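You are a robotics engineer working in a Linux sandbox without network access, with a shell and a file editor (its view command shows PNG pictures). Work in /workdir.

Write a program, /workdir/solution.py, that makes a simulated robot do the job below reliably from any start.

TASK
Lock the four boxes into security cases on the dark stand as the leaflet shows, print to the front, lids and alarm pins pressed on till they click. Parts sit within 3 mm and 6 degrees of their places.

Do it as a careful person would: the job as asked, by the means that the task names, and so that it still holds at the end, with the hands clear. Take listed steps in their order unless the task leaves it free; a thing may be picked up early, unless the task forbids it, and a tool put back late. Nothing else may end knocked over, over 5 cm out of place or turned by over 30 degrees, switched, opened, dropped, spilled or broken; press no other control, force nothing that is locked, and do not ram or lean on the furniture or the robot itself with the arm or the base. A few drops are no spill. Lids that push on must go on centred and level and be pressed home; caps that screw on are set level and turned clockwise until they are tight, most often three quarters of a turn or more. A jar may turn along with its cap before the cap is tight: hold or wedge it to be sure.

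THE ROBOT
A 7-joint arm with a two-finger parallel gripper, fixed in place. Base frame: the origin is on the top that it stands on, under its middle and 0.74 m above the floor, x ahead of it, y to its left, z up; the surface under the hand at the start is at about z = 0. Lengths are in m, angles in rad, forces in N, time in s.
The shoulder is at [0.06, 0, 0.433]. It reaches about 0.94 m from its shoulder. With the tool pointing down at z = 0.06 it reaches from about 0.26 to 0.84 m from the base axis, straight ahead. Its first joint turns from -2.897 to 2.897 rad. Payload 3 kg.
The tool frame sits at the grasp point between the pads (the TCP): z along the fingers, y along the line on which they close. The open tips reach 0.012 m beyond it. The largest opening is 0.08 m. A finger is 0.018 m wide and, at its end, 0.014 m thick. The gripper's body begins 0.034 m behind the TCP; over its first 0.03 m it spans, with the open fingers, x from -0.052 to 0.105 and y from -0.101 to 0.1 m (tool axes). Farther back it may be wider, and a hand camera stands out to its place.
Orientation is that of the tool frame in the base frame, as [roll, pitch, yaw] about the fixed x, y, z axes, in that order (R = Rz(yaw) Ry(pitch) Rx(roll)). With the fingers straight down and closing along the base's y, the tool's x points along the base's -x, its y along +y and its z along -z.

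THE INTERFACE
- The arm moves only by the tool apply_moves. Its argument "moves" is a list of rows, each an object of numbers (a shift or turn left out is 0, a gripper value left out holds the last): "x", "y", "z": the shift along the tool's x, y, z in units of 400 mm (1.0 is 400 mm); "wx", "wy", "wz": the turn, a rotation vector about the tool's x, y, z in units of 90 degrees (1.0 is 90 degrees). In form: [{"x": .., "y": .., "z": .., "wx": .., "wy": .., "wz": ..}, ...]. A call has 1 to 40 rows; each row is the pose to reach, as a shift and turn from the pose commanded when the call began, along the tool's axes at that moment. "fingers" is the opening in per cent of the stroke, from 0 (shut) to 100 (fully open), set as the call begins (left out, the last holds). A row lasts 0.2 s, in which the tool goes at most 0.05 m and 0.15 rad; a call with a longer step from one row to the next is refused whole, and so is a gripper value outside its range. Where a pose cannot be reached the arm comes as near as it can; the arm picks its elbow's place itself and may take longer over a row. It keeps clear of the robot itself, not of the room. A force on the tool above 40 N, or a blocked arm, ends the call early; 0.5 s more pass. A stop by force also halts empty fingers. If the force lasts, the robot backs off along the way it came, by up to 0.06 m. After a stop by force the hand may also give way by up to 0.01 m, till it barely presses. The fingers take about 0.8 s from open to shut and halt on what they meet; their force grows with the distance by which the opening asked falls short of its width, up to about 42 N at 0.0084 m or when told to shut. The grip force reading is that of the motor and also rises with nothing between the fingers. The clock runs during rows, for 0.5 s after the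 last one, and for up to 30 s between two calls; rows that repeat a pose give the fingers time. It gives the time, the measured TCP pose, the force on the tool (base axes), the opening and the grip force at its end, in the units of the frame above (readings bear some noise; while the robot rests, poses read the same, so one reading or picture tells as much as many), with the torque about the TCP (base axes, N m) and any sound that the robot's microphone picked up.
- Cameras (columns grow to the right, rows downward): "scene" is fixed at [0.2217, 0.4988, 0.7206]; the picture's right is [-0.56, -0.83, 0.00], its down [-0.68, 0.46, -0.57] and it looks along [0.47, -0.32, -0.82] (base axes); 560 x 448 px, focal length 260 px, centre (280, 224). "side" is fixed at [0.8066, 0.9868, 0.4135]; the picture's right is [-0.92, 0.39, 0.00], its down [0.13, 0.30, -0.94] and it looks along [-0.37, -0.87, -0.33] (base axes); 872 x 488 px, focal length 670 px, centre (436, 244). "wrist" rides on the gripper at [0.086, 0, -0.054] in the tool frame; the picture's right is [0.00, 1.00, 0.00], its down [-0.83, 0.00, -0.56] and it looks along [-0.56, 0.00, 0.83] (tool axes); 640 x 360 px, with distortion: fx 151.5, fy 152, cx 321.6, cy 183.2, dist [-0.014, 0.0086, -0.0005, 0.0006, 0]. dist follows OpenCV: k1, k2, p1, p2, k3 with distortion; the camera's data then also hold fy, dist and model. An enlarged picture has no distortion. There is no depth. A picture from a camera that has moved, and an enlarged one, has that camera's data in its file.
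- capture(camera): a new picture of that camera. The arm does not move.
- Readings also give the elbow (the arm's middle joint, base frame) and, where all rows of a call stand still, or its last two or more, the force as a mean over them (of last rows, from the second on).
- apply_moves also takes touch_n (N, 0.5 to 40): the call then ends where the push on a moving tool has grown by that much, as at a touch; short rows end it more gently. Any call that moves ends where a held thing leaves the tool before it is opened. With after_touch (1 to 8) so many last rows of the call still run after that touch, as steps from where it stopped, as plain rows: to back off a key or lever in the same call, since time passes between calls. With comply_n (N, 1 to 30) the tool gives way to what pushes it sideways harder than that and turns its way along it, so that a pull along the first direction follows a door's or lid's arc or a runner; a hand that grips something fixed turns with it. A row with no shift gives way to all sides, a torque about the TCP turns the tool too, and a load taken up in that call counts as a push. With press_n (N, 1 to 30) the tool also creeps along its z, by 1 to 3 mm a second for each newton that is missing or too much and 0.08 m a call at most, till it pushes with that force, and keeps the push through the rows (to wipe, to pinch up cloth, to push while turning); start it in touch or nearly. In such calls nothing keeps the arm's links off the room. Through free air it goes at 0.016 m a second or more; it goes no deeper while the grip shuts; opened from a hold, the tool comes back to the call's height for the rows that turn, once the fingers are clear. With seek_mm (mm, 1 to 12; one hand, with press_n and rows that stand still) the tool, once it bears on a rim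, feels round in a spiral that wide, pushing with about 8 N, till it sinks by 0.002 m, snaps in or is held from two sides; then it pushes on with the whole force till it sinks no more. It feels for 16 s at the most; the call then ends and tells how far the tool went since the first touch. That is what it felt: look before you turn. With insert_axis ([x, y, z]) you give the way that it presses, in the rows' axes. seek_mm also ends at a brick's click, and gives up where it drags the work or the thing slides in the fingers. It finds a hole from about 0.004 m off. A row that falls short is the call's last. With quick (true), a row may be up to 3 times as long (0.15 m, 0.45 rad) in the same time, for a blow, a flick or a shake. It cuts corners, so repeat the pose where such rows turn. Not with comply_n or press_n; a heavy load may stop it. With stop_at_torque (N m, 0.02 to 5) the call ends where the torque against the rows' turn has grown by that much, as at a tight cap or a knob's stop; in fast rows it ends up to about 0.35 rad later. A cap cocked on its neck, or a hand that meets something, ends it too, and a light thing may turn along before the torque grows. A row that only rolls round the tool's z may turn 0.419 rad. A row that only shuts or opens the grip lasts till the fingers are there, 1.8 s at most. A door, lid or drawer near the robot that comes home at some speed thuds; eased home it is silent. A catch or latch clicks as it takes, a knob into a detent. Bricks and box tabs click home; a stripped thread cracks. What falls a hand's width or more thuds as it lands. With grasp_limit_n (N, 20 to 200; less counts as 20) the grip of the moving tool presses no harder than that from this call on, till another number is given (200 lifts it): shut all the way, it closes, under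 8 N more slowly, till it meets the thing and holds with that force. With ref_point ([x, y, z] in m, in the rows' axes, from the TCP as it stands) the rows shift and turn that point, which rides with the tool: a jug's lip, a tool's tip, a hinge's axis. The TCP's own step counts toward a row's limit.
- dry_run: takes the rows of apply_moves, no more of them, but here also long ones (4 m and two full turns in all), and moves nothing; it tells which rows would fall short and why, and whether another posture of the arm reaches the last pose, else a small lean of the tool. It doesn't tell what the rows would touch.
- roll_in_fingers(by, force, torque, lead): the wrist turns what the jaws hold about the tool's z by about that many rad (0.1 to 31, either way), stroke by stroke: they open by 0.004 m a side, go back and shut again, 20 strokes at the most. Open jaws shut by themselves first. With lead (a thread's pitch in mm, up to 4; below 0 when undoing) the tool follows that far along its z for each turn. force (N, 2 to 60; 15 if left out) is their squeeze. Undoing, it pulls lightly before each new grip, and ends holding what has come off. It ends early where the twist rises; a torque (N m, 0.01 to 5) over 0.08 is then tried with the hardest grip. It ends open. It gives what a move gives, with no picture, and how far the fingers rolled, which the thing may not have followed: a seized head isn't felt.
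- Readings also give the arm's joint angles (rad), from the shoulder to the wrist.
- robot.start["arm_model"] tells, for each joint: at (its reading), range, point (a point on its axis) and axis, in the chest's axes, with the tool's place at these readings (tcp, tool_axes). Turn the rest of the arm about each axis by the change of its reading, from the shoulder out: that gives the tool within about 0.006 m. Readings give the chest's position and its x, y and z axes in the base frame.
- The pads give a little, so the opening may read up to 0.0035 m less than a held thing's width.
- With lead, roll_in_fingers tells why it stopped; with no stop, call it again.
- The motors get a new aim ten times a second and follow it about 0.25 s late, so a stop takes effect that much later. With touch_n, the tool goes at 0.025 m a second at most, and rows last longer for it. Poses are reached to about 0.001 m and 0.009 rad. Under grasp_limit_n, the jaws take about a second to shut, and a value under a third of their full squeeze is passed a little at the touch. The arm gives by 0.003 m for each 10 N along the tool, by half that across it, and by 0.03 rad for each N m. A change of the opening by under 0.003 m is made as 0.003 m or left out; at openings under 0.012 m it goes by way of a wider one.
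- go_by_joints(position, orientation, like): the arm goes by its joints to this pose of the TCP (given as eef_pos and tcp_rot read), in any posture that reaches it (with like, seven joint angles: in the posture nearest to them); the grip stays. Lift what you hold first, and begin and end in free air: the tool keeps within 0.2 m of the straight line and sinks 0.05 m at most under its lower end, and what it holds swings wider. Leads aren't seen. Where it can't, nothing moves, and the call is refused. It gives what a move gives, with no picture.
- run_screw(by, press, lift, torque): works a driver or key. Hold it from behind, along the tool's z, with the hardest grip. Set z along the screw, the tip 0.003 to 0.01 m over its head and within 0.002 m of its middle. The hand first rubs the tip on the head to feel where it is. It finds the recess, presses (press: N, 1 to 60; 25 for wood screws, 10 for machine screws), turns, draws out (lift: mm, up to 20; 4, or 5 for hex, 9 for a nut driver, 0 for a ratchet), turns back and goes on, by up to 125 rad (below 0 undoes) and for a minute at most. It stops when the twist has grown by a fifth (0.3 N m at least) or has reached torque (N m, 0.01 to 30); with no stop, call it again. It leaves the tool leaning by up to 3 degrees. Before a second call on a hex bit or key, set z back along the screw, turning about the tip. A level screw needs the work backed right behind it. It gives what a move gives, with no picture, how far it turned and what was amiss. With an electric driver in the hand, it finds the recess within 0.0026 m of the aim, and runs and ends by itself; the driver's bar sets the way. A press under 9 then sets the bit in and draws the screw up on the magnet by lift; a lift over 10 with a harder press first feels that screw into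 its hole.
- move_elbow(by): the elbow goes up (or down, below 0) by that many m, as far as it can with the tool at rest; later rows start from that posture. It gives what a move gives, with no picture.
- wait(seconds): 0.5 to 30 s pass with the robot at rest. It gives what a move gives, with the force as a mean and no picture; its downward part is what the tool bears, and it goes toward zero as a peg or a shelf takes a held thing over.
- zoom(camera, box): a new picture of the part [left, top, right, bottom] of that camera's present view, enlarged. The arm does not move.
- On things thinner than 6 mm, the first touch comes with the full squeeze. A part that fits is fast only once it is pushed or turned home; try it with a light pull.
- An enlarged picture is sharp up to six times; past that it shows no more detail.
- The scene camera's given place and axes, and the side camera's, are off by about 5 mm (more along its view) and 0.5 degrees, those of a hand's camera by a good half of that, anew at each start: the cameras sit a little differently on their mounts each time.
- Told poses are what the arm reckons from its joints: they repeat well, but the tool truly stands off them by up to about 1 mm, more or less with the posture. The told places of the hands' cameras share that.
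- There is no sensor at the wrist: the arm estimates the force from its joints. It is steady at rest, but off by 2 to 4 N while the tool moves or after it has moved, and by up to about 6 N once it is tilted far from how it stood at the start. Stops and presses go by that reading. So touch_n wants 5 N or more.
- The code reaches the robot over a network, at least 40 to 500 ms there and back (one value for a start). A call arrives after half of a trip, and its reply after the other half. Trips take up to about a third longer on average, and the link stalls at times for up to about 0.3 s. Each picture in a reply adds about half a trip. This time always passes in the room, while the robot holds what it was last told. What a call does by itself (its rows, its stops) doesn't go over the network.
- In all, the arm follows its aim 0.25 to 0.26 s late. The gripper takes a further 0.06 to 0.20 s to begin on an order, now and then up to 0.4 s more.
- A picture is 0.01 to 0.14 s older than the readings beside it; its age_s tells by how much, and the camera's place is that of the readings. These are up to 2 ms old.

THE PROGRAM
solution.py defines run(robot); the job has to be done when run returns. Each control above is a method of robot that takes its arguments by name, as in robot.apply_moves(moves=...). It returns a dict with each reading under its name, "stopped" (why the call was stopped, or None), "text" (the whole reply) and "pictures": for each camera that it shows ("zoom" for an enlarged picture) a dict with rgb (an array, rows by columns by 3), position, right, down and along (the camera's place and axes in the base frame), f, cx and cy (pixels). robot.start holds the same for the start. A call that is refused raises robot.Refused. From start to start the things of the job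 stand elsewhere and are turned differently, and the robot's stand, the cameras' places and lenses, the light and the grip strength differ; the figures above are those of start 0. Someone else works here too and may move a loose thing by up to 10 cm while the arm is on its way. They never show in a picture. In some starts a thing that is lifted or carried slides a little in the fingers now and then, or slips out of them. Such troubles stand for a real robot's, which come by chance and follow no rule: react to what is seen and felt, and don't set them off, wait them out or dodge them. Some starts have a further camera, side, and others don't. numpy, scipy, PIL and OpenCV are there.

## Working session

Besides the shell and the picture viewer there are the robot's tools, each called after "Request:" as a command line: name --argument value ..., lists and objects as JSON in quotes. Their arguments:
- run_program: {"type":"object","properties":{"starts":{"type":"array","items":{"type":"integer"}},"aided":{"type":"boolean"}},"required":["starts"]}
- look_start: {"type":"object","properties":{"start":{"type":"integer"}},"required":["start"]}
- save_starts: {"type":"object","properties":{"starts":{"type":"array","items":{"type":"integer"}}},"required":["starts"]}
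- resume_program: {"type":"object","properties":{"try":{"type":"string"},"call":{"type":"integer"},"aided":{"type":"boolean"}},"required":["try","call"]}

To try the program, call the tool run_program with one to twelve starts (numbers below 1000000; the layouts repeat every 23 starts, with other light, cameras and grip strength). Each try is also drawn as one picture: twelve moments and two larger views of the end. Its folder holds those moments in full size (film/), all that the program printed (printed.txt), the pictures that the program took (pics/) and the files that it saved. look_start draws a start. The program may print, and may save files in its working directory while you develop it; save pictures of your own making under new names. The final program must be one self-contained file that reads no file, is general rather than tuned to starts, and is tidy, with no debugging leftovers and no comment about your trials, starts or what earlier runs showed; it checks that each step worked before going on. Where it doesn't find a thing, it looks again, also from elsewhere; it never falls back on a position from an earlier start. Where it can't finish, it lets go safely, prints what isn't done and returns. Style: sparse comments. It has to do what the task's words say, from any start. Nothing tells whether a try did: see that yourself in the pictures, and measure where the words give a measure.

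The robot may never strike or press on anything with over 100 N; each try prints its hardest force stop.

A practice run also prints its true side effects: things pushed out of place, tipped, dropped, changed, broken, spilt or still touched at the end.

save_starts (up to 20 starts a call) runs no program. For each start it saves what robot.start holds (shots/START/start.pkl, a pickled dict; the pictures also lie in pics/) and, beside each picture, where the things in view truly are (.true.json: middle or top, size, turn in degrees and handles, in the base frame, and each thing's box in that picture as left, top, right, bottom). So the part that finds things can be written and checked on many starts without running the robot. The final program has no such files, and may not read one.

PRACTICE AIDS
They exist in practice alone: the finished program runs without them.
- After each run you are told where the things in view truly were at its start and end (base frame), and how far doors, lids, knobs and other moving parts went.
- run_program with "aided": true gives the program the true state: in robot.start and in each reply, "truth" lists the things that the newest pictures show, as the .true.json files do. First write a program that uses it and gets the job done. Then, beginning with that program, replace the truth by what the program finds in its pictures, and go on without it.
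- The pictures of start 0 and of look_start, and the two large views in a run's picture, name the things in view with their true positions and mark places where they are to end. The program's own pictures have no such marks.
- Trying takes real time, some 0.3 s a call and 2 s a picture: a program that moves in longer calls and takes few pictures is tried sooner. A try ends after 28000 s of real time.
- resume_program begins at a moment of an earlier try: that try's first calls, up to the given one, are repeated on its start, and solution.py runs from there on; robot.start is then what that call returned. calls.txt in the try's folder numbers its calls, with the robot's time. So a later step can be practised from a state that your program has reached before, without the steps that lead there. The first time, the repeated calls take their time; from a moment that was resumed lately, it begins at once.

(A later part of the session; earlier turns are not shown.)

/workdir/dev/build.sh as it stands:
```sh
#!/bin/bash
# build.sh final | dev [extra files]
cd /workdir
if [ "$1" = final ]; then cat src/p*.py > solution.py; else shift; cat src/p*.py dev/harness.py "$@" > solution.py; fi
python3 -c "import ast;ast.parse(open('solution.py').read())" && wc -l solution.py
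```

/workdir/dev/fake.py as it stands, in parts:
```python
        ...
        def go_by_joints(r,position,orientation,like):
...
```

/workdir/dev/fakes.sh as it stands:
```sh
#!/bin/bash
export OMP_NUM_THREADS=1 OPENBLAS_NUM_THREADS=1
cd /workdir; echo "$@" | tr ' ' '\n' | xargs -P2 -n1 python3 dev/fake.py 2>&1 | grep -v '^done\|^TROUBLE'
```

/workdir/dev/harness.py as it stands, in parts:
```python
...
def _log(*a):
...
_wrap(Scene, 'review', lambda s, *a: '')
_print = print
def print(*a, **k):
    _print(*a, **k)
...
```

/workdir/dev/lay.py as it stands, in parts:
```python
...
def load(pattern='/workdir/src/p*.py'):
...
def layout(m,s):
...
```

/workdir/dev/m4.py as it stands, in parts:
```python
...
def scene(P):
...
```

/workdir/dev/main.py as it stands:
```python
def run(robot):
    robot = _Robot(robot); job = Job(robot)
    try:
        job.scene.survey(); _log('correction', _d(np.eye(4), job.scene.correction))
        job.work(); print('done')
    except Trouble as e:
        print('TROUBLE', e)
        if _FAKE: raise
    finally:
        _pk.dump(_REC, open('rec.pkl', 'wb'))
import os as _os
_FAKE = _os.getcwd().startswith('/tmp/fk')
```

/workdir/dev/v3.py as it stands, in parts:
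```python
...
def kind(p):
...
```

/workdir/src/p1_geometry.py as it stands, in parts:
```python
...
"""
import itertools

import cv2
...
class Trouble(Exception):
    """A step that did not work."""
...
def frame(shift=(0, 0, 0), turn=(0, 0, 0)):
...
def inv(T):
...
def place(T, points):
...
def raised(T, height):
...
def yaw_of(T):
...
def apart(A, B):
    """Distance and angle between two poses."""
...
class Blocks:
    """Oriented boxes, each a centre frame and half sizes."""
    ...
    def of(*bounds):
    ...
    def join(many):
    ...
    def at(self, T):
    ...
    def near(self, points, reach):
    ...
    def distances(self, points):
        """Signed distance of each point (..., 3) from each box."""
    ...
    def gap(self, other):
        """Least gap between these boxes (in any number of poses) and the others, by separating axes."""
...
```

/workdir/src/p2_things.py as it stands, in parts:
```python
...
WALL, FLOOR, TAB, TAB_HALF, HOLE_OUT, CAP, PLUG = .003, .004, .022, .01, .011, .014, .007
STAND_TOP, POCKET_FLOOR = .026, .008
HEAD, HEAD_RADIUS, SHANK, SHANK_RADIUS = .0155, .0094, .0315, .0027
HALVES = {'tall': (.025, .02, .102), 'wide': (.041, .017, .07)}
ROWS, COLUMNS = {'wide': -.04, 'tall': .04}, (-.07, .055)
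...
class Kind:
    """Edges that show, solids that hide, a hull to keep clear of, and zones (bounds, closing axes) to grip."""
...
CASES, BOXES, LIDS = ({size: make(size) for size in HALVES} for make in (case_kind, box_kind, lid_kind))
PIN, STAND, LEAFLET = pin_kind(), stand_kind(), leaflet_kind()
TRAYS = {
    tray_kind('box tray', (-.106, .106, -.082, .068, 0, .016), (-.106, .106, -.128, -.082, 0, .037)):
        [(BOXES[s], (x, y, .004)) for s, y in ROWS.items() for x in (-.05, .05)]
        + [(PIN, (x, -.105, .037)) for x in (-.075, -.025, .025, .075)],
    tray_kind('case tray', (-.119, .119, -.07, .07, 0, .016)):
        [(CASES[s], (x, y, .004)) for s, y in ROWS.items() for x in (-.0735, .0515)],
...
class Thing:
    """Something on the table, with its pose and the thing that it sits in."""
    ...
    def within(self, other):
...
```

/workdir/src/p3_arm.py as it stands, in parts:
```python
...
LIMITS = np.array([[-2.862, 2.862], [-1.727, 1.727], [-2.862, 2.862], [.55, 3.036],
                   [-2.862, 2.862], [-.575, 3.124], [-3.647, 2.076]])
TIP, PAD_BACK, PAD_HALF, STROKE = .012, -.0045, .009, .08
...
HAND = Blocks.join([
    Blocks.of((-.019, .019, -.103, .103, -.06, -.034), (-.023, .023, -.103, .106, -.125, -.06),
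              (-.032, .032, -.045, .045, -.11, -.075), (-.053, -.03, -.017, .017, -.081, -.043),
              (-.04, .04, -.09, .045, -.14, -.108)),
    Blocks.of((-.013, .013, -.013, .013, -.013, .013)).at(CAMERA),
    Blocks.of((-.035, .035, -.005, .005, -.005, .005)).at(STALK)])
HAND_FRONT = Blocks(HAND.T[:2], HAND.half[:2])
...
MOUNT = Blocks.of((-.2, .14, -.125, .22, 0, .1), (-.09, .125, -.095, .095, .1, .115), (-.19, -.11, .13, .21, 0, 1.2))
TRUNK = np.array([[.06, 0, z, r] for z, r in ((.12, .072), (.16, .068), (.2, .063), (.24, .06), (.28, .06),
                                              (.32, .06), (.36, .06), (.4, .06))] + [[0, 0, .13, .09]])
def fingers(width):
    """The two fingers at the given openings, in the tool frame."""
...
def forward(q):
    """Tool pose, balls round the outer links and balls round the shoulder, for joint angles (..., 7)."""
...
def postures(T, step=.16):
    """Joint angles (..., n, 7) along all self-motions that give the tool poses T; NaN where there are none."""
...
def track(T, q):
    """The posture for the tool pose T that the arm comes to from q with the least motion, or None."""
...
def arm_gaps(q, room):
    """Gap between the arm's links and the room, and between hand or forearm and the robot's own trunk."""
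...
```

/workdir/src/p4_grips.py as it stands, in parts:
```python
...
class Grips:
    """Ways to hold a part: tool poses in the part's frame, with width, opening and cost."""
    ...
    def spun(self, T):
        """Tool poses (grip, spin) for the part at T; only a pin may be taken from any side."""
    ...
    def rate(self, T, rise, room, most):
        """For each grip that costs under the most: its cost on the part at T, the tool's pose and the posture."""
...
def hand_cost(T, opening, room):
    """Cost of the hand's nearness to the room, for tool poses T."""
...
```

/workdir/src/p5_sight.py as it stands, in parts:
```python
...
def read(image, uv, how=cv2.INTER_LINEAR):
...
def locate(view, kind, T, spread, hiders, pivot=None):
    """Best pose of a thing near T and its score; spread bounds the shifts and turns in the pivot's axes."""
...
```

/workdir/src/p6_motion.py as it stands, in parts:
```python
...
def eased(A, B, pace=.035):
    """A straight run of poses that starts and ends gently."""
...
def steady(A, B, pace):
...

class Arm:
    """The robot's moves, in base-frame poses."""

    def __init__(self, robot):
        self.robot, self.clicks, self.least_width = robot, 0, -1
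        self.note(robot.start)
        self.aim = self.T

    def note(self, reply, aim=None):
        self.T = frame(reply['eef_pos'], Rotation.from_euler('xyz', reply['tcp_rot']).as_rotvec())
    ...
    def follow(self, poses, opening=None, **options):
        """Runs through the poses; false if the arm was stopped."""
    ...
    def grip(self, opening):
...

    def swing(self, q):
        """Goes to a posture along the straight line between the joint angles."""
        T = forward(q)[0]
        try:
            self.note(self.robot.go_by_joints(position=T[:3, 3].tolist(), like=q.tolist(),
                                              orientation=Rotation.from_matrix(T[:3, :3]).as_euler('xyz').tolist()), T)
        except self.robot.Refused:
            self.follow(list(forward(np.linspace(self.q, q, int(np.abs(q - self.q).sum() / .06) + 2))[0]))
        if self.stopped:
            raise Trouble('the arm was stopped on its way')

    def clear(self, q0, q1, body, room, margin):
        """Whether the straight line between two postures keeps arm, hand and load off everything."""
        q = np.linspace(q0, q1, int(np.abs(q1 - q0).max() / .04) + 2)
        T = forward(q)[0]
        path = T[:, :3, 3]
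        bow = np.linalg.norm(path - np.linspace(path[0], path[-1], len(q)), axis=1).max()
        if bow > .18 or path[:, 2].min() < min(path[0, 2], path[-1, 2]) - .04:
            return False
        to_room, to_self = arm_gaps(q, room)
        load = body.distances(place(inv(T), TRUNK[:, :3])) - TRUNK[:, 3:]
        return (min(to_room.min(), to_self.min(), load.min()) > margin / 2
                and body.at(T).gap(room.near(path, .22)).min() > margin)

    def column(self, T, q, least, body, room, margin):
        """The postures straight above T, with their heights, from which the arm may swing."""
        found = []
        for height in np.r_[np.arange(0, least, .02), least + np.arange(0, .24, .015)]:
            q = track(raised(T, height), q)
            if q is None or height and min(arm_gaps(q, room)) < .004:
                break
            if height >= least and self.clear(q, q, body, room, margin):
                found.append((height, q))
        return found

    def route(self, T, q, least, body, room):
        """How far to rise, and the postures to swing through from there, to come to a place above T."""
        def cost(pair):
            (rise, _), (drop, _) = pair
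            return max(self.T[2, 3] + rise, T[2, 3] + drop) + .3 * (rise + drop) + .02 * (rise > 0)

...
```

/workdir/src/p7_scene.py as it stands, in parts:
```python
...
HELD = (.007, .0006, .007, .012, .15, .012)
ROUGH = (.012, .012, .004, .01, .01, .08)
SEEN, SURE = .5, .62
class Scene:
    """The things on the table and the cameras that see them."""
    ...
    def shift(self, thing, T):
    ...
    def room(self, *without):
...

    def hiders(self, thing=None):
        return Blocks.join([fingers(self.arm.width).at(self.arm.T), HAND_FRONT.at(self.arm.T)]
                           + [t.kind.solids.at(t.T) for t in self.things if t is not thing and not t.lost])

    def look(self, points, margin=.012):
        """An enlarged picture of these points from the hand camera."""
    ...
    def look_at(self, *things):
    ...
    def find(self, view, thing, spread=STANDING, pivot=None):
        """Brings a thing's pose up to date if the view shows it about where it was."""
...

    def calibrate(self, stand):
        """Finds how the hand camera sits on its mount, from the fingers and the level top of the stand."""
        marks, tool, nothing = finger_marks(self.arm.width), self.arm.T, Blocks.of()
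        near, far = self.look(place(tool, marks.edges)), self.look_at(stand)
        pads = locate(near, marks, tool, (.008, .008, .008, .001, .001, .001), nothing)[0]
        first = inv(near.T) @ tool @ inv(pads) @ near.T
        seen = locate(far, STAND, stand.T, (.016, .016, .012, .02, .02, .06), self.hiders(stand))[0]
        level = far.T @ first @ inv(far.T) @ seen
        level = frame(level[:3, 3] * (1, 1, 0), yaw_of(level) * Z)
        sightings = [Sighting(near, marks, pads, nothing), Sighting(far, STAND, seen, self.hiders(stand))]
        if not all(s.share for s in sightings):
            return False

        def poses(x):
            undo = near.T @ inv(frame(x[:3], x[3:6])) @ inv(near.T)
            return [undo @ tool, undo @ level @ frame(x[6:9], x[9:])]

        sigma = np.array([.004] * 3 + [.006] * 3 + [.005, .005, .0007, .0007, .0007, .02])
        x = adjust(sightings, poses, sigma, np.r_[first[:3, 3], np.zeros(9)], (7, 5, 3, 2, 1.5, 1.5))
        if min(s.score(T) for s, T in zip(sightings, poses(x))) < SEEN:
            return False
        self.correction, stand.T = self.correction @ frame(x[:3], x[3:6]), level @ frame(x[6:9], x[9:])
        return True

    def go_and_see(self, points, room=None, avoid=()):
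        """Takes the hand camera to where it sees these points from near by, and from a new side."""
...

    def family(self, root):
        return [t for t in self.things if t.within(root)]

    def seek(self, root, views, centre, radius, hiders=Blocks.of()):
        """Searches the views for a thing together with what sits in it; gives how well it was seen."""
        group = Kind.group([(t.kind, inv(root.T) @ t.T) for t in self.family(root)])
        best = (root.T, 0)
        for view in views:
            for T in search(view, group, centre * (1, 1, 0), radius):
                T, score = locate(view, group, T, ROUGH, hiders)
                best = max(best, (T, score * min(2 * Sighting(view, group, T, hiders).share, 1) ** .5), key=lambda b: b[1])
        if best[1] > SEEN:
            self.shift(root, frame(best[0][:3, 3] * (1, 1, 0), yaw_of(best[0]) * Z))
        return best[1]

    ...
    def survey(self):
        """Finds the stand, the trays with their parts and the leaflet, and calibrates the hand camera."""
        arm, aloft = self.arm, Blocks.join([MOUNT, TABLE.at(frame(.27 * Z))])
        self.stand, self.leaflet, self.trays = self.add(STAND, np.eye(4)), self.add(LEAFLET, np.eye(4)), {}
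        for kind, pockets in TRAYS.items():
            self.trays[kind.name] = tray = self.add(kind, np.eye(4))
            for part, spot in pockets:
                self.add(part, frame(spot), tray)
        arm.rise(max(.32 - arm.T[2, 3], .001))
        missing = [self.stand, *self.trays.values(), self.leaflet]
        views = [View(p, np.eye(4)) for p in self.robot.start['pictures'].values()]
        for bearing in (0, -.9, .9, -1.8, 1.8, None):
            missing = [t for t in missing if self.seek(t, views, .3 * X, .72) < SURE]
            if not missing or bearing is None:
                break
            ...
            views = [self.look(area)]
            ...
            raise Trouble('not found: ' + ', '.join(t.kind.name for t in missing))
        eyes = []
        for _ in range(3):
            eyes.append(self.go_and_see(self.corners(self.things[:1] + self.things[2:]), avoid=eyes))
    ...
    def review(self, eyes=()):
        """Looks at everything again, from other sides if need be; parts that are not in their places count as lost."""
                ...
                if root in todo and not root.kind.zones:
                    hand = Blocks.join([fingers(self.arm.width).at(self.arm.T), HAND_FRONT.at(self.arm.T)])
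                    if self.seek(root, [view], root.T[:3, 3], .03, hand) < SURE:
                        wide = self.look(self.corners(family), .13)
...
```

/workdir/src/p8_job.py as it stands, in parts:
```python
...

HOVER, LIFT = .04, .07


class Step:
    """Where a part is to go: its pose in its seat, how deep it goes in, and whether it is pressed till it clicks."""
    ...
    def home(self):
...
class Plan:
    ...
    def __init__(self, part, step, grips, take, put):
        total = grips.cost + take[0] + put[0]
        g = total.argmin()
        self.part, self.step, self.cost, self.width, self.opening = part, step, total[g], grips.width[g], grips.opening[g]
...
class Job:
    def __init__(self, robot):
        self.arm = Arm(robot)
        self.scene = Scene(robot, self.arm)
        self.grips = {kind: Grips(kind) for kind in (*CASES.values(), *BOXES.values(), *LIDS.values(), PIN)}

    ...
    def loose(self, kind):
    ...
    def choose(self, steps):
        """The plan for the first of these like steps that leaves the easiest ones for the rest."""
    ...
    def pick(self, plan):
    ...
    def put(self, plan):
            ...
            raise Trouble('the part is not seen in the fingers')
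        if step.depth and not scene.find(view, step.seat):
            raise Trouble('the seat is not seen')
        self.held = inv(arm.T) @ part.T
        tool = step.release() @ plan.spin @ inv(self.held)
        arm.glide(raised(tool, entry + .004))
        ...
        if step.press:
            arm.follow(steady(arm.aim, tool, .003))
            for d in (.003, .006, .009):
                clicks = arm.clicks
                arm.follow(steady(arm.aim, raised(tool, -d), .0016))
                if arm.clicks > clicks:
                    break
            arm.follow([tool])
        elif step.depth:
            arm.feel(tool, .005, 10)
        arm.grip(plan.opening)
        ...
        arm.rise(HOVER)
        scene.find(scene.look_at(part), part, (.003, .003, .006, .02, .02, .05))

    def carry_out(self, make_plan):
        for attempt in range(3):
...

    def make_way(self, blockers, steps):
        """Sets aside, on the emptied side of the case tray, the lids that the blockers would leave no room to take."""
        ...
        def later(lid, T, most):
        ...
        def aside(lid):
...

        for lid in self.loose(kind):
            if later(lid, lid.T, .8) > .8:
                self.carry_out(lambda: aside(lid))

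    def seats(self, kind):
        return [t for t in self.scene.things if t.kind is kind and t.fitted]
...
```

View /workdir/shots/9/pics/000_scene.png

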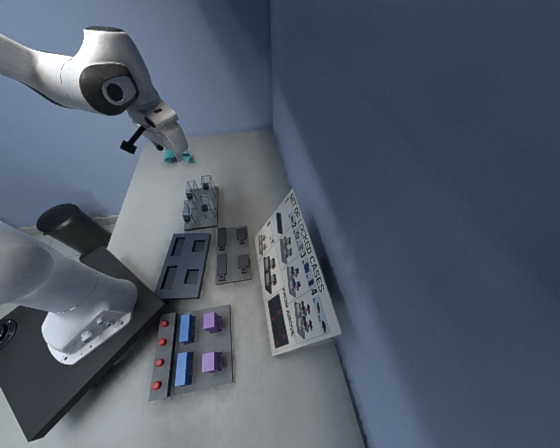

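```bash
cd /workdir; python3 - <<'EOF'
import re
p='src/p6_motion.py'; s=open(p).read()
a=s.index('    def swing(self, q):'); 
s=s[:a]+'''    def swing(self, q):
        """Goes to a posture along the straight line between the joint angles, in hops that hardly bow."""
        def flat(q0, q1):
            path = forward(np.linspace(q0, q1, 15))[0][:, :3, 3]
            bow = np.linalg.norm(path - np.linspace(path[0], path[-1], 15), axis=1).max()
            return bow < .16 and path[:, 2].min() > min(path[0, 2], path[-1, 2]) - .035

        hops = next(h for h in (np.linspace(self.q, q, n) for n in itertools.count(2)) if all(map(flat, h, h[1:])))
        for q in hops[1:]:
            T = forward(q)[0]
            try:
                self.note(self.robot.go_by_joints(position=T[:3, 3].tolist(), like=q.tolist(),
                                                  orientation=Rotation.from_matrix(T[:3, :3]).as_euler('xyz').tolist()), T)
            except self.robot.Refused:
                self.follow(list(forward(np.linspace(self.q, q, int(np.abs(q - self.q).sum() / .06) + 2))[0]))
            if self.stopped:
                raise Trouble('the arm was stopped on its way')

    def rise(self, height, way=Z):
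        """Goes straight up by that much, or as far as the arm can."""
        q = self.q
        goals = [T for T in frame(np.linspace(0, height * way, 6)[1:]) @ self.aim if q is not None and (q := track(T, q)) is not None]
        if goals and not self.follow(eased(self.aim, goals[-1])):
            raise Trouble('the arm was stopped on its way up')
        if apart(self.aim, self.T)[0] > .004:
            self.aim = self.T

    def travel(self, T, q, least, room, load=Blocks.of()):
        """Goes over everything in the room to a place at least so high above T, where the posture would be q."""
        body = Blocks.join([HAND, fingers(self.width), load])
        for margin in (.018, .018, .009, .009, .004):
            space = Space(room, body, margin)
            rise, stops = space.route(space.column(forward(self.q)[0], self.q, 0), space.column(T, q, least))
            if rise:
                self.rise(rise + .003)
            if stops and Space(room, body, .6 * margin).clear(self.q, stops[0]):
                for stop in stops:
                    self.swing(stop)
                return
        raise Trouble('no clear way for the arm')
'''
s=s.replace('''class Arm:
''','''class Space:
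    """The postures that keep the arm, and the body that it carries, a margin off the room and off the robot."""

    def __init__(self, room, body, margin):
        self.room, self.body, self.margin = room, body, margin

    def clear(self, q0, q1):
        q = np.linspace(q0, q1, int(np.abs(q1 - q0).max() / .04) + 1)
        T = forward(q)[0]
        to_room, to_self = arm_gaps(q, self.room)
        to_trunk = self.body.distances(place(inv(T), TRUNK[:, :3])) - TRUNK[:, 3:]
        return (min(to_room.min(), to_self.min(), to_trunk.min()) > self.margin / 2 and T[:, 2, 2].max() < .3
                and self.body.at(T).gap(self.room.near(T[:, :3, 3], .22)).min() > self.margin)

    def column(self, T, q, least):
        """The clear postures straight above T, each with its rise and the tool's height."""
        found = []
        for rise in np.r_[np.arange(0, least, .02), least + np.arange(0, .24, .015)]:
            q = track(raised(T, rise), q)
            if q is None or rise and min(arm_gaps(q, self.room)) < .004:
                break
            if rise >= least and self.clear(q, q):
                found.append((rise, T[2, 3] + rise, q))
        return found

    def route(self, starts, goals):
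        """How far to rise in one column, and the postures to swing through to the other; none if no way is found."""
        def cost(pair):
            (rise, start, _), (drop, goal, _) = pair
            return max(start, goal) + .3 * (rise + drop) + .02 * (rise > 0)

        if not (starts and goals):
            return 0, []
        for (rise, _, q0), (_, _, q1) in sorted(itertools.product(starts, goals), key=cost):
            if self.clear(q0, q1):
                return rise, [q1]
        trees = [[[q] for *_, q in column[:7:2]] for column in (starts, goals)]
        middle, chance = (starts[0][2] + goals[0][2]) / 2, np.random.default_rng(0)
        for k, spread in enumerate(np.linspace(.15, 1, 1200)):
            via = (middle + spread * chance.normal(size=7)).clip(LIMITS[:, 0] + .1, LIMITS[:, 1] - .1)
            if not self.clear(via, via):
                continue
            nearest = [min(tree, key=lambda path: np.linalg.norm(path[-1] - via)) for tree in trees]
            joins = [self.clear(path[-1], via) for path in nearest]
            if all(joins):
                way = self.shortened(nearest[0] + [via] + nearest[1][::-1])
                return next(rise for rise, _, q in starts if q is way[0]), way[1:]
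            if any(joins) and k > 300:
                trees[joins[1]].append(nearest[joins[1]] + [via])
        return 0, []

    def shortened(self, way):
        skip = next(k for k in range(len(way) - 1, 0, -1) if k == 1 or self.clear(way[0], way[k]))
        return way[:1] + (self.shortened(way[skip:]) if skip < len(way) - 1 else way[skip:])


class Arm:
''')
open(p,'w').write(s)

p='src/p7_scene.py'; s=open(p).read()
s=s.replace('''    def hiders(self, thing=None):
        return Blocks.join([fingers(self.arm.width).at(self.arm.T), HAND_FRONT.at(self.arm.T)]
                           + [t.kind.solids.at(t.T) for t in self.things if t is not thing and not t.lost])
''','''    def hiders(self, *without):
        return Blocks.join([fingers(self.arm.width).at(self.arm.T), HAND_FRONT.at(self.arm.T)]
                           + [t.kind.solids.at(t.T) for t in self.things if t not in without and not t.lost])

    def family(self, root):
        return [t for t in self.things if t.within(root)]

    def group(self, root):
        return Kind.group([(t.kind, inv(root.T) @ t.T) for t in self.family(root)])
''')
s=s.replace('''    def family(self, root):
        return [t for t in self.things if t.within(root)]

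    def seek(''','''    def seek(''')
s=s.replace('''        group = Kind.group([(t.kind, inv(root.T) @ t.T) for t in self.family(root)])
        best = (root.T, 0)
''','''        group, best = self.group(root), (root.T, 0)
''')
s=s.replace('''    def calibrate(self, stand):''','''    def align(self, view, root):
        """The same for a thing and all that sits in it, taken as one piece."""
        T, score = locate(view, self.group(root), root.T, RESTING, self.hiders(*self.family(root)))
        if score > SEEN:
            self.shift(root, T)
        return score > SEEN

    def calibrate(self, stand):''')
s=s.replace('''ROUGH = (''','''RESTING = (.007, .007, .0015, .002, .002, .03)
ROUGH = (''')
a=s.index("        for bearing in (0, -.9"); b=s.index("        eyes = []\n")
s=s[:a]+'''        spots = np.array([(x, y, 0) for x in np.arange(-.3, .9, .05) for y in np.arange(-.9, .91, .05)])
        spots = spots[(np.linalg.norm(spots, axis=1) < .9) & (MOUNT.distances(spots).min(1) > .08)]
        centre, radius = .3 * X, .72
        while missing := [t for t in missing if self.seek(t, views, centre, radius) < SURE]:
            found = [t.T[:3, 3] for t in self.things if t.seat is None and t not in missing]
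            spots = spots[[all(np.linalg.norm(spot - p) > .17 for p in found) for spot in spots]]
            if not len(spots):
                raise Trouble('not found: ' + ', '.join(t.kind.name for t in missing))
            centre, radius = spots[np.linalg.norm(spots - (found or [.45 * X])[0], axis=1).argmin()], .4
            spots, views = spots[np.linalg.norm(spots - centre, axis=1) > .17], []
            area = centre + np.array([(x, y, 0) for x in (-.22, 0, .22) for y in (-.22, 0, .22)])
            with contextlib.suppress(Trouble):
                self.go_and_see(area, aloft)
                views = [self.look(area, .1)]
'''+s[b:]
open(p,'w').write(s)
p='src/p1_geometry.py'; s=open(p).read()
s=s.replace('import itertools\n','import contextlib\nimport itertools\n'); open(p,'w').write(s)
EOF
grep -n "review\|def " src/p7_scene.py
```

```text
15:    def __init__(self, robot, arm):
19:    def add(self, kind, T, seat=None):
23:    def shift(self, thing, T):
29:    def room(self, *without):
32:    def hiders(self, *without):
36:    def family(self, root):
39:    def group(self, root):
42:    def look(self, points, margin=.012):
55:    def look_at(self, *things):
58:    def find(self, view, thing, spread=STANDING, pivot=None):
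67:    def align(self, view, root):
74:    def calibrate(self, stand):
87:        def poses(x):
98:    def go_and_see(self, points, room=None, avoid=()):
119:    def seek(self, root, views, centre, radius, hiders=Blocks.of()):
130:    def corners(self, things):
133:    def survey(self):
162:                return self.review(eyes[-1:])
165:    def review(self, eyes=()):
```

```bash
cd /workdir; python3 - <<'EOF'
p='src/p8_job.py'; s=open(p).read()
a=s.index("        if step.depth and not scene.find(view, step.seat):"); b=s.index("        self.held = inv(arm.T) @ part.T\n")
s=s[:a]+'''        if not scene.align(view, step.seat.root()):
            raise Trouble(f'the {step.seat.kind.name} is not where it was')
        if step.seat.kind.zones:
            scene.find(view, step.seat, SEATED)
'''+s[b:]
s=s.replace('''            arm.follow(steady(arm.aim, tool, .003))
            for d in (.003, .006, .009):
                clicks = arm.clicks
                arm.follow(steady(arm.aim, raised(tool, -d), .0016))
                if arm.clicks > clicks:
                    break
''','''            clicks = arm.clicks
            for d in (-.006, -.003, -.0015, 0, .0015, .003, .0045, .006, .0075, .009):
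                if -d < entry - .002:
                    arm.follow(steady(arm.aim, raised(tool, -d), .003))
                if arm.clicks > clicks and d > .002:
                    break
''')
s=s.replace('''        scene.find(scene.look_at(part), part, (.003, .003, .006, .02, .02, .05))
''','''        view = scene.look_at(part)
        if step.slide:
            scene.find(view, step.seat, SEATED)
        scene.find(view, part, (.003, .003, .006, .02, .02, .05))
''')
a=s.index("    def carry_out(self"); b=s.index("    def make_way(")
s=s[:a]+s[b:]
s=s.replace('''        for lid in self.loose(kind):
            if later(lid, lid.T, .8) > .8:
                self.carry_out(lambda: aside(lid))
''','''        return next((aside(lid) for lid in self.loose(kind) if later(lid, lid.T, .8) > .8), None)
''')
a=s.index("    def seats(self")
s=s[:a]+'''    def steps(self, kind):
        """The places for the parts of a kind, as far as their seats are there."""
        def seats(kinds):
            return [(size, t) for size in kinds for t in self.scene.things if t.kind is kinds[size] and t.fitted]

        if kind is PIN:
            return [Step(kind, lid, frame((HALVES[size][0] + HOLE_OUT, 0, CAP)), SHANK, True) for size, lid in seats(LIDS)]
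        size = kind.name.split()[0]
        if kind is CASES[size]:
            return [Step(kind, self.scene.stand, frame((x, ROWS[size], POCKET_FLOOR)), STAND_TOP - POCKET_FLOOR) for x in COLUMNS]
        height, cases = HALVES[size][2], [case for _, case in seats({size: CASES[size]})]
        if kind is BOXES[size]:
            return [Step(kind, case, frame(FLOOR * Z), height - FLOOR) for case in cases]
        return [Step(kind, case, frame(height * Z), PLUG, True) for case in cases]

    def open_steps(self, kind):
        placed = [t.T for t in self.scene.things if t.kind is kind and t.fitted]
        return [s for s in self.steps(kind) if all(apart(T, s.home())[0] > .03 for T in placed)]

    def advance(self):
        """Does the next step; false when there is none left."""
        steps = next(filter(None, map(self.open_steps, ORDER)), None)
        if not steps:
            return False
        tall = CASES['tall']
        plan = steps[0].kind is tall and self.make_way(self.steps(tall), self.steps(LIDS['wide'])) or self.choose(steps)
        self.pick(plan)
        self.put(plan)
        return True

    def recover(self):
        if self.load and self.arm.width > self.arm.least_width:
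            raise Trouble('still holding')
        if self.load:
            self.load.T, self.load.seat, self.load = self.origin.home(), self.origin.seat, None
        self.arm.grip(STROKE * .7)
        self.scene.review()
        if any(t.lost for t in self.scene.things):
            raise Trouble('lost')

    def work(self):
        for _ in range(6):
            try:
                while self.advance():
                    pass
                return
            except Trouble as trouble:
                print(trouble)
                self.recover()
'''
s=s.replace("        self.scene = Scene(robot, self.arm)\n","        self.scene, self.load = Scene(robot, self.arm), None\n")
s=s.replace("HOVER, LIFT = .04, .07\n","HOVER, LIFT = .04, .07\nORDER = (CASES['wide'], CASES['tall'], BOXES['tall'], BOXES['wide'], LIDS['wide'], LIDS['tall'], PIN)\n")
s=s.replace("{kind: Grips(kind) for kind in (*CASES.values(), *BOXES.values(), *LIDS.values(), PIN)}","{kind: Grips(kind) for kind in ORDER}")
s=s.replace("        total = grips.cost + take[0] + put[0]\n","        total = grips.cost + take[0] + put[0] + .1 * np.maximum(np.abs(take[2] - put[2]).max(1) - 1.5, 0)\n")
open(p,'w').write(s)
p='src/p7_scene.py'; s=open(p).read()
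s=s.replace('''RESTING = (''','''SEATED = (.002, .002, .001, .004, .004, .03)
RESTING = (''')
s=s.replace('''                    hand = Blocks.join([fingers(self.arm.width).at(self.arm.T), HAND_FRONT.at(self.arm.T)])
''','''                    hand = self.hiders(*self.things)
''')
open(p,'w').write(s)
p='src/p2_things.py'; s=open(p).read()
s+='''
    def root(self):
        return self if self.seat is None else self.seat.root()
'''
open(p,'w').write(s)
s=open('dev/harness.py').read()
s=s.replace("_print = print\n","""_KINDS = {k.name: k for k in [*ORDER, STAND, LEAFLET, *TRAYS]}
_STATES = {}
def _state(job):
    sc = job.scene
    return dict(things=[(t.kind.name, t.T.tolist(), sc.things.index(t.seat) if t.seat else None, {k: v for k, v in vars(t).items() if isinstance(v, (bool, int))}) for t in sc.things], correction=sc.correction.tolist(), mount=sc.mount.tolist())
def _restore(job, st):
    sc = job.scene; sc.things = [Thing(_KINDS[n], np.array(T)) for n, T, _, _ in st['things']]
    for t, (_, _, k, flags) in zip(sc.things, st['things']):
        t.seat = None if k is None else sc.things[k]; vars(t).update(flags)
    sc.correction, sc.mount = np.array(st['correction']), np.array(st['mount'])
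    sc.stand, sc.leaflet = sc.things[:2]; sc.trays = {t.kind.name: t for t in sc.things if t.kind in TRAYS}
_advance = Job.advance
def _adv(self):
    _STATES[self.arm.robot.n] = _state(self); _log(f'== advance after call {self.arm.robot.n}')
    return _advance(self)
Job.advance = _adv
_print = print
""")
open('dev/harness.py','w').write(s)
s=open('dev/main.py').read()
s=s.replace("_pk.dump(_REC, open('rec.pkl', 'wb'))","_pk.dump(_REC, open('rec.pkl', 'wb')); _pk.dump(_STATES, open('states.pkl', 'wb'))")
open('dev/main.py','w').write(s)
EOF
dev/build.sh dev dev/main.py; time dev/fakes.sh 9 13; head -5 runs/007_start1/calls.txt; tail -3 runs/007_start1/calls.txt | cut -c1-200; tail -8 runs/007_start1/log.txt | cut -c1-100
```

```text
1259 solution.py
Still running in the background as job /tmp/bash_jobs.1000/cf5113d070c1 (pid 2433).
```

```bash
cd /tmp; for d in fk[0-9]*; do if [ -n "$(find $d -mmin -12 -name log.txt)" ]; then echo $d; wc -l $d/log.txt; tail -5 $d/log.txt | cut -c1-150; fi; done; cat /tmp/bash_jobs.1000/cf5113d070c1/stdout; which py-spy
```

```text
fk2445
1294 fk2445/log.txt
  #1010 t1252 n3 z36.0   [ 0. -0.  0.  0. -0. -0.] F [0. 0. 0.] w34.0 8
  #1011 t1253 n1 z36.0 o46  [ 0. -0.  0.  0. -0. -0.] F [0. 0. 0.] w46.0
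  #1012 t1255 n3 z76.0   [ 0. -0.  0.  0. -0. -0.] F [0. 0. 0.] w46.0
  see[207] wide lid 1.00 [ 0.  0.  0.  0.  0. -0.] f152 [500.8 179.3  23. ] 134.0
== advance after call 1013
fk2446
147 fk2446/log.txt
  see[36] wide lid 1.00 [-0. -0.  0.  0.  0.  0.] f152 [573.5  85.   12. ] -131.0
  see[36] wide lid 1.00 [ 0. -0.  0.  0.  0.  0.] f152 [491.5  -9.4  12. ] -131.0
  see[36] tall lid 1.00 [ 0. -0.  0.  0.  0.  0.] f152 [633.9  32.5  12. ] -131.0
  see[36] tall lid 1.00 [ 0. -0.  0.  0.  0.  0.] f152 [551.9 -61.9  12. ] -131.0
PRINT done
1259 solution.pywhich: no py-spy in (/usr/local/sbin:/usr/local/bin:/usr/sbin:/usr/bin:/sbin:/bin)
```

```bash
kill -- -$(cat /tmp/bash_jobs.1000/cf5113d070c1/pid); cd /tmp; grep '^pick\|PRINT' fk2445/log.txt | head -12 | cut -c1-120; echo; grep '^pick\|PRINT' fk2446/log.txt | cut -c1-120
```

```text
pick wide case cost 0.94 tcp [-32.   0.  72.] x [0.93 0.   0.36]
pick wide case cost 1.74 tcp [-32.   0.  74.] x [ 0.97 -0.    0.24]
pick wide lid cost 0.09 tcp [ 0. -0. 14.] x [ 1. -0.  0.] ASIDE
pick wide lid cost 0.02 tcp [ 0. -0. 14.] x [ 1. -0.  0.] ASIDE
pick wide lid cost 0.02 tcp [ 0. -0. 14.] x [ 1. -0.  0.] ASIDE
pick wide lid cost 0.02 tcp [ 0. -0. 14.] x [ 1. -0.  0.] ASIDE
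pick wide lid cost 0.02 tcp [ 0. -0. 14.] x [ 1. -0.  0.] ASIDE
pick wide lid cost 0.02 tcp [ 0. -0. 14.] x [ 1. -0.  0.] ASIDE
pick wide lid cost 0.02 tcp [ 0. -0. 14.] x [ 1. -0.  0.] ASIDE
pick wide lid cost 0.02 tcp [ 0. -0. 14.] x [ 1. -0.  0.] ASIDE
pick wide lid cost 0.02 tcp [ 0. -0. 14.] x [ 1. -0.  0.] ASIDE
pick wide lid cost 0.02 tcp [ 0. -0. 14.] x [ 1. -0.  0.] ASIDE

PRINT no grip for the wide case
PRINT no grip for the wide case
PRINT no grip for the wide case
PRINT no grip for the wide case
PRINT no grip for the wide case
PRINT no grip for the wide case
PRINT done
```

```bash
cd /workdir; python3 - <<'EOF'
p='src/p8_job.py'; s=open(p).read()
s=s.replace(".1 * np.maximum(np.abs(take[2] - put[2]).max(1) - 1.5, 0)",".1 * np.fmax(np.abs(take[2] - put[2]).max(1) - 1.5, 0)")
s=s.replace("        return next((aside(lid) for lid in self.loose(kind) if later(lid, lid.T, .8) > .8), None)","        return next((aside(lid) for lid in self.loose(kind) if lid.seat is not spots[0].seat and later(lid, lid.T, .8) > .8), None)")
open(p,'w').write(s)
EOF
sed -i 's#xargs -P2 -n1 python3#xargs -P2 -n1 timeout 280 python3#' dev/fakes.sh
dev/build.sh dev dev/main.py; time dev/fakes.sh 9 13; head -5 runs/007_start1/calls.txt; tail -3 runs/007_start1/calls.txt | cut -c1-200; tail -8 runs/007_start1/log.txt | cut -c1-100
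```

```text
1259 solution.py
Traceback (most recent call last):
  File "/workdir/dev/fake.py", line 42, in <module>
    for s in map(int,sys.argv[1:]): go(s)
                                    ~~^^^
  File "/workdir/dev/fake.py", line 38, in go
    try: m.run(r); out='ok'
         ~~~~~^^^
  File "/workdir/solution.py", line 1252, in run
    job.work(); print('done')
    ~~~~~~~~^^
  File "/workdir/solution.py", line 1162, in work
    while self.advance():
          ~~~~~~~~~~~~^^
  File "/workdir/solution.py", line 1242, in _adv
    return _advance(self)
  File "/workdir/solution.py", line 1146, in advance
    self.put(plan)
    ~~~~~~~~^^^^^^
  File "/workdir/solution.py", line 1221, in new
    t0 = _time.process_time(); _log(f'{name}', fmt(self, *a, **k)); r = old(self, *a, **k); dt = _time.process_time() - t0
                                                                        ~~~^^^^^^^^^^^^^^^
  File "/workdir/solution.py", line 1062, in put
    arm.travel(tool, plan.q_put, entry + .02, scene.room(part), part.kind.hull.at(self.held))
    ~~~~~~~~~~^^^^^^^^^^^^^^^^^^^^^^^^^^^^^^^^^^^^^^^^^^^^^^^^^^^^^^^^^^^^^^^^^^^^^^^^^^^^^^^
  File "/workdir/solution.py", line 779, in travel
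    rise, stops = space.route(space.column(forward(self.q)[0], self.q, 0), space.column(T, q, least))
                  ~~~~~~~~~~~^^^^^^^^^^^^^^^^^^^^^^^^^^^^^^^^^^^^^^^^^^^^^^^^^^^^^^^^^^^^^^^^^^^^^^^^
  File "/workdir/solution.py", line 695, in route
    trees[joins[1]].append(nearest[joins[1]] + [via])
    ~~~~~^^^^^^^^^^
TypeError: list indices must be integers or slices, not numpy.bool
no grip for the pin
no grip for the pin
no grip for the pin
no grip for the pin
no grip for the pin
no grip for the pin
9 ok robot s 548 cpu 152 swings 45 0.94 1.74 0.09A 0.25A 0.19 0.73 0.74 0.99 2.09 1.32 1.05 0.34 1.34 1.51 0.43 0.91 1.25
1 1.3 s apply_moves
2 21.4 s go_by_joints
3 21.6 s zoom
4 25.4 s go_by_joints
5 25.5 s zoom
172 301.6 s apply_moves
173 304.8 s go_by_joints
174 305.0 s zoom
  #171 t300 n1 z35.3 o0  [-0.1 -0.1 -0.2  0.4  2.1 -0.4] F [-0.  1.  2.] w33.2
put 
  #172 t302 n4 z83.3   [-0.2  0.2  0.  -1.6  2.1 -0.4] F [ 1. -0.  0.] w33.2
  #173 t305 swing [ 498. -161.  131.] [-0.3  0.4 -0.   2.5  0.   0.3 -0.3] dq 0.03 w33.2
  see[43] wide lid 0.68 [-0.1 -0.4 -0.3  0.6  0.6 -0.1] f254 [ 497.9 -161.5  117.4] 178.0
  see[43] wide case 0.43 [-0.4 -0.1  0.  -0.1 -0.3  0.6] f254 [ 498.7 -161.2    5.5] 178.0
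PRINT the seat is not seen
PRINT TROUBLE the seat is not seen
real	2m31.962s
user	2m49.624s
sys	0m14.496s
```

```bash
cd /workdir; sed -i 's/trees\[joins\[1\]\].append(nearest\[joins\[1\]\] + \[via\])/side = joins.index(True)\n                trees[side].append(nearest[side] + [via])/' src/p6_motion.py; grep '^pick pin' -A9 /tmp/fk/log9.txt | grep 'pick\|swing' | cut -c1-130
cat > dev/t9.py <<'EOF'
from lay import *
m=load(); L=layout(m,9); np.set_printoptions(suppress=True,precision=3,linewidth=150)
print({k:(v[:2,3],np.degrees(m.yaw_of(v)).round()) for k,v in L.items()})
things=[m.STAND.hull.at(L['stand'])]; holes=[]
for size in ('wide','tall'):
  for x in m.COLUMNS:
    C=L['stand']@m.frame((x,m.ROWS[size],.008)); Ld=C@m.frame(m.HALVES[size][2]*m.Z)
    things+=[m.CASES[size].hull.at(C),m.LIDS[size].hull.at(Ld)]; holes.append(Ld@m.frame((m.HALVES[size][0]+.011,0,.014)))
room=m.Blocks.join([m.TABLE,m.MOUNT]+things); G=m.Grips(m.PIN)
for H in holes:
    print('hole',H[:3,3]); tools=G.spun(H); hc=m.hand_cost(tools,G.opening[:,None],room)
    c,T,q=G.rate(H,.056,room,np.inf); k=np.argsort(c+G.cost)[:3]
    for g in k: print('  ',(c+G.cost)[g],T[g][:3,2],T[g][:3,0],q[g])
    if not np.isfinite(c.min()):
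        print('hand ok',np.isfinite(hc).sum(),hc.size)
        ok=np.argwhere(np.isfinite(hc)); out=[]
        for g,sp in ok:
            Q=m.postures(m.raised(tools[g,sp],np.array([0,.04])),.08); sl=np.nan_to_num(np.minimum(Q-m.LIMITS[:,0],m.LIMITS[:,1]-Q),nan=-1).min((0,2))
            for j in np.where(sl>0)[0]:
                a,b=m.arm_gaps(Q[:,j],room); out.append((min(a.min(),b.min()),a.min(),b.min(),sl[j],g,sp,Q[0,j]))
        out.sort(key=lambda o:-o[0])
        for o in out[:12]: print(np.array(o[1:4]),tools[o[4],o[5]][:3,2],tools[o[4],o[5]][:3,0],o[6])
EOF
cd dev; python3 t9.py
```

```text
pick pin cost 0.43 tcp [-0.  0. 17.] x [-0.63 -0.53  0.57]
  #268 t408 swing [  35. -219.  154.] [-1.6  0.1 -0.   2.8 -0.   0.8 -0. ] dq 0.0 w80.0
  #275 t420 swing [326. -33. 192.] [-0.1  0.1 -0.   2.7 -0.   1.  -0. ] dq 0.0 w18.8
pick pin cost 0.91 tcp [ 0.  0. 17.] x [-0.33 -0.57  0.75]
  #293 t442 swing [ 106. -148.  154.] [-1.2  0.2 -0.   2.9  0.   1.  -0. ] dq 0.0 w30.8
  #300 t452 swing [ 226. -109.  192.] [-0.5  0.1 -0.   2.8 -0.1  1.1 -0. ] dq 0.0 w18.8
pick pin cost 1.25 tcp [ 0.  0. 16.] x [-0.88 -0.32  0.36]
  #318 t474 swing [  -0. -255.  168.] [-1.8  0.  -0.   2.9  0.1  0.6  0.1] dq 0.0 w30.8
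  #326 t489 swing [265.  21. 220.] [ 0.8  0.1 -0.2  2.8  2.5 -0.5 -3.6] dq 0.0 w18.8
{'stand': (array([ 0.275, -0.022]), np.float64(-143.0)), 'case tray': (array([0.511, 0.14 ]), np.float64(-136.0)), 'lid tray': (array([ 0.415, -0.134]), np.float64(-136.0)), 'box tray': (array([ 0.127, -0.276]), np.float64(-135.0))}
hole [0.265 0.021 0.092]
   0.7293902096936937 [ 0.029 -0.24  -0.97 ] [-0.118  0.963 -0.242] [ 1.067  0.502 -0.362  2.78   2.372 -0.04  -0.187]
   0.7293902096936963 [ 0.029 -0.24  -0.97 ] [-0.118  0.963 -0.242] [ 1.067  0.502 -0.362  2.78   2.372 -0.04  -0.187]
   0.7333016443967039 [ 0.015 -0.121 -0.993] [-0.121  0.985 -0.122] [ 0.868  0.425 -0.298  2.802  2.387  0.018 -0.347]
hole [ 0.165 -0.054  0.092]
   4.090262286728184 [-0.449 -0.137 -0.883] [ 0.844  0.258 -0.469] [-0.119  0.614  0.197  2.729  2.484 -0.362  0.453]
   4.090262286728204 [-0.449 -0.137 -0.883] [ 0.844  0.258 -0.469] [-0.119  0.614  0.197  2.729  2.484 -0.362  0.453]
   inf [ 0.534  0.403 -0.743] [0.594 0.447 0.669] [0. 0. 0. 0. 0. 0. 0.]
hole [ 0.326 -0.033  0.124]
   0.3791816355527157 [-0.573  0.03  -0.819] [-0.818  0.043  0.574] [-0.067  0.242 -0.038  2.695 -0.031  0.816 -0.027]
   0.37918163555271583 [-0.573  0.03  -0.819] [-0.818  0.043  0.574] [-0.067  0.242 -0.038  2.695 -0.031  0.816 -0.027]
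   0.49934099520892417 [-0.343 -0.105 -0.934] [-0.893 -0.273  0.358] [ 1.472  0.675 -1.188  2.804  0.964  0.757 -0.987]
hole [ 0.226 -0.109  0.124]
   0.7246962324570918 [-0.528  0.224 -0.819] [-0.754  0.32   0.574] [ 1.267  1.283 -1.244  2.789  1.236  1.5   -0.987]
   0.7246962324570919 [-0.528  0.224 -0.819] [-0.754  0.32   0.574] [ 1.267  1.283 -1.244  2.789  1.236  1.5   -0.987]
   0.7439983715504477 [-0.695  0.295 -0.656] [-0.604  0.256  0.755] [-0.477  0.281 -0.033  2.737 -0.091  0.977 -0.027]
```

```bash
cd /workdir/dev; sed -i 's/if not np.isfinite(c.min()):/if c.min()>2:/; s/for H in holes:/for H in holes[1:2]:/; s/out\[:12\]/out[:25]/' t9.py; python3 t9.py
```

```text
{'stand': (array([ 0.275, -0.022]), np.float64(-143.0)), 'case tray': (array([0.511, 0.14 ]), np.float64(-136.0)), 'lid tray': (array([ 0.415, -0.134]), np.float64(-136.0)), 'box tray': (array([ 0.127, -0.276]), np.float64(-135.0))}
hole [ 0.165 -0.054  0.092]
   4.090262286728184 [-0.449 -0.137 -0.883] [ 0.844  0.258 -0.469] [-0.119  0.614  0.197  2.729  2.484 -0.362  0.453]
   4.090262286728204 [-0.449 -0.137 -0.883] [ 0.844  0.258 -0.469] [-0.119  0.614  0.197  2.729  2.484 -0.362  0.453]
   inf [ 0.534  0.403 -0.743] [0.594 0.447 0.669] [0. 0. 0. 0. 0. 0. 0.]
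hand ok 104 612
[0.078 0.017 0.119] [-0.449 -0.137 -0.883] [ 0.844  0.258 -0.469] [ 0.456  0.701 -0.656  2.717 -2.557 -0.352 -1.067]
[0.078 0.017 0.119] [-0.449 -0.137 -0.883] [ 0.844  0.258 -0.469] [-2.686 -0.701  2.485  2.717 -2.557 -0.352 -1.067]
[0.078 0.017 0.066] [-0.449 -0.137 -0.883] [ 0.844  0.258 -0.469] [-2.589 -0.742  2.361  2.755 -2.351 -0.388 -1.307]
[0.064 0.017 0.071] [-0.449 -0.137 -0.883] [ 0.844  0.258 -0.469] [-0.162  0.616  0.25   2.742  2.415 -0.374  0.533]
[0.063 0.017 0.015] [-0.449 -0.137 -0.883] [ 0.844  0.258 -0.469] [-0.264  0.626  0.363  2.771  2.274 -0.408  0.693]
[0.064 0.017 0.046] [-0.449 -0.137 -0.883] [ 0.844  0.258 -0.469] [-0.21   0.62   0.305  2.756  2.345 -0.389  0.613]
[0.078 0.017 0.066] [-0.449 -0.137 -0.883] [ 0.844  0.258 -0.469] [ 0.553  0.742 -0.78   2.755 -2.351 -0.388 -1.307]
[0.078 0.017 0.105] [-0.449 -0.137 -0.883] [ 0.844  0.258 -0.469] [-2.655 -0.713  2.444  2.728 -2.489 -0.362 -1.147]
[0.078 0.017 0.007] [-0.449 -0.137 -0.883] [ 0.844  0.258 -0.469] [-2.513 -0.785  2.278  2.786 -2.205 -0.429 -1.467]
[0.078 0.017 0.075] [-0.449 -0.137 -0.883] [ 0.844  0.258 -0.469] [ 0.369  0.674 -0.53   2.688 -2.756 -0.333 -0.827]
[0.066 0.017 0.108] [-0.449 -0.137 -0.883] [ 0.844  0.258 -0.469] [-0.078  0.614  0.146  2.717  2.552 -0.353  0.373]
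[0.078 0.017 0.105] [-0.449 -0.137 -0.883] [ 0.844  0.258 -0.469] [ 0.487  0.713 -0.698  2.728 -2.489 -0.362 -1.147]
[0.078 0.017 0.075] [-0.449 -0.137 -0.883] [ 0.844  0.258 -0.469] [-2.772 -0.674  2.611  2.688 -2.756 -0.333 -0.827]
[0.076 0.017 0.046] [-0.449 -0.137 -0.883] [ 0.844  0.258 -0.469] [ 0.06   0.62  -0.047  2.682  2.816 -0.329  0.053]
[0.065 0.017 0.091] [-0.449 -0.137 -0.883] [ 0.844  0.258 -0.469] [-0.119  0.614  0.197  2.729  2.484 -0.362  0.453]
[0.078 0.017 0.011] [-0.449 -0.137 -0.883] [ 0.844  0.258 -0.469] [ 0.342  0.666 -0.488  2.681 -2.821 -0.328 -0.747]
[0.074 0.017 0.111] [-0.449 -0.137 -0.883] [ 0.844  0.258 -0.469] [ 0.028  0.617 -0.     2.689  2.751 -0.333  0.133]
[0.068 0.017 0.122] [-0.449 -0.137 -0.883] [ 0.844  0.258 -0.469] [-0.041  0.614  0.096  2.707  2.619 -0.345  0.293]
[0.078 0.017 0.04 ] [-0.449 -0.137 -0.883] [ 0.844  0.258 -0.469] [ 0.589  0.762 -0.822  2.77  -2.279 -0.406 -1.387]
[0.078 0.017 0.04 ] [-0.449 -0.137 -0.883] [ 0.844  0.258 -0.469] [-2.552 -0.762  2.32   2.77  -2.279 -0.406 -1.387]
[0.078 0.017 0.011] [-0.449 -0.137 -0.883] [ 0.844  0.258 -0.469] [-2.8   -0.666  2.654  2.681 -2.821 -0.328 -0.747]
[0.078 0.017 0.007] [-0.449 -0.137 -0.883] [ 0.844  0.258 -0.469] [ 0.629  0.785 -0.863  2.786 -2.205 -0.429 -1.467]
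[0.078 0.017 0.087] [-0.449 -0.137 -0.883] [ 0.844  0.258 -0.469] [-2.623 -0.726  2.402  2.741 -2.421 -0.373 -1.227]
[0.071 0.017 0.133] [-0.449 -0.137 -0.883] [ 0.844  0.258 -0.469] [-0.005  0.615  0.048  2.697  2.685 -0.338  0.213]
[0.078 0.017 0.131] [-0.449 -0.137 -0.883] [ 0.844  0.258 -0.469] [-2.715 -0.691  2.527  2.706 -2.624 -0.344 -0.987]
```

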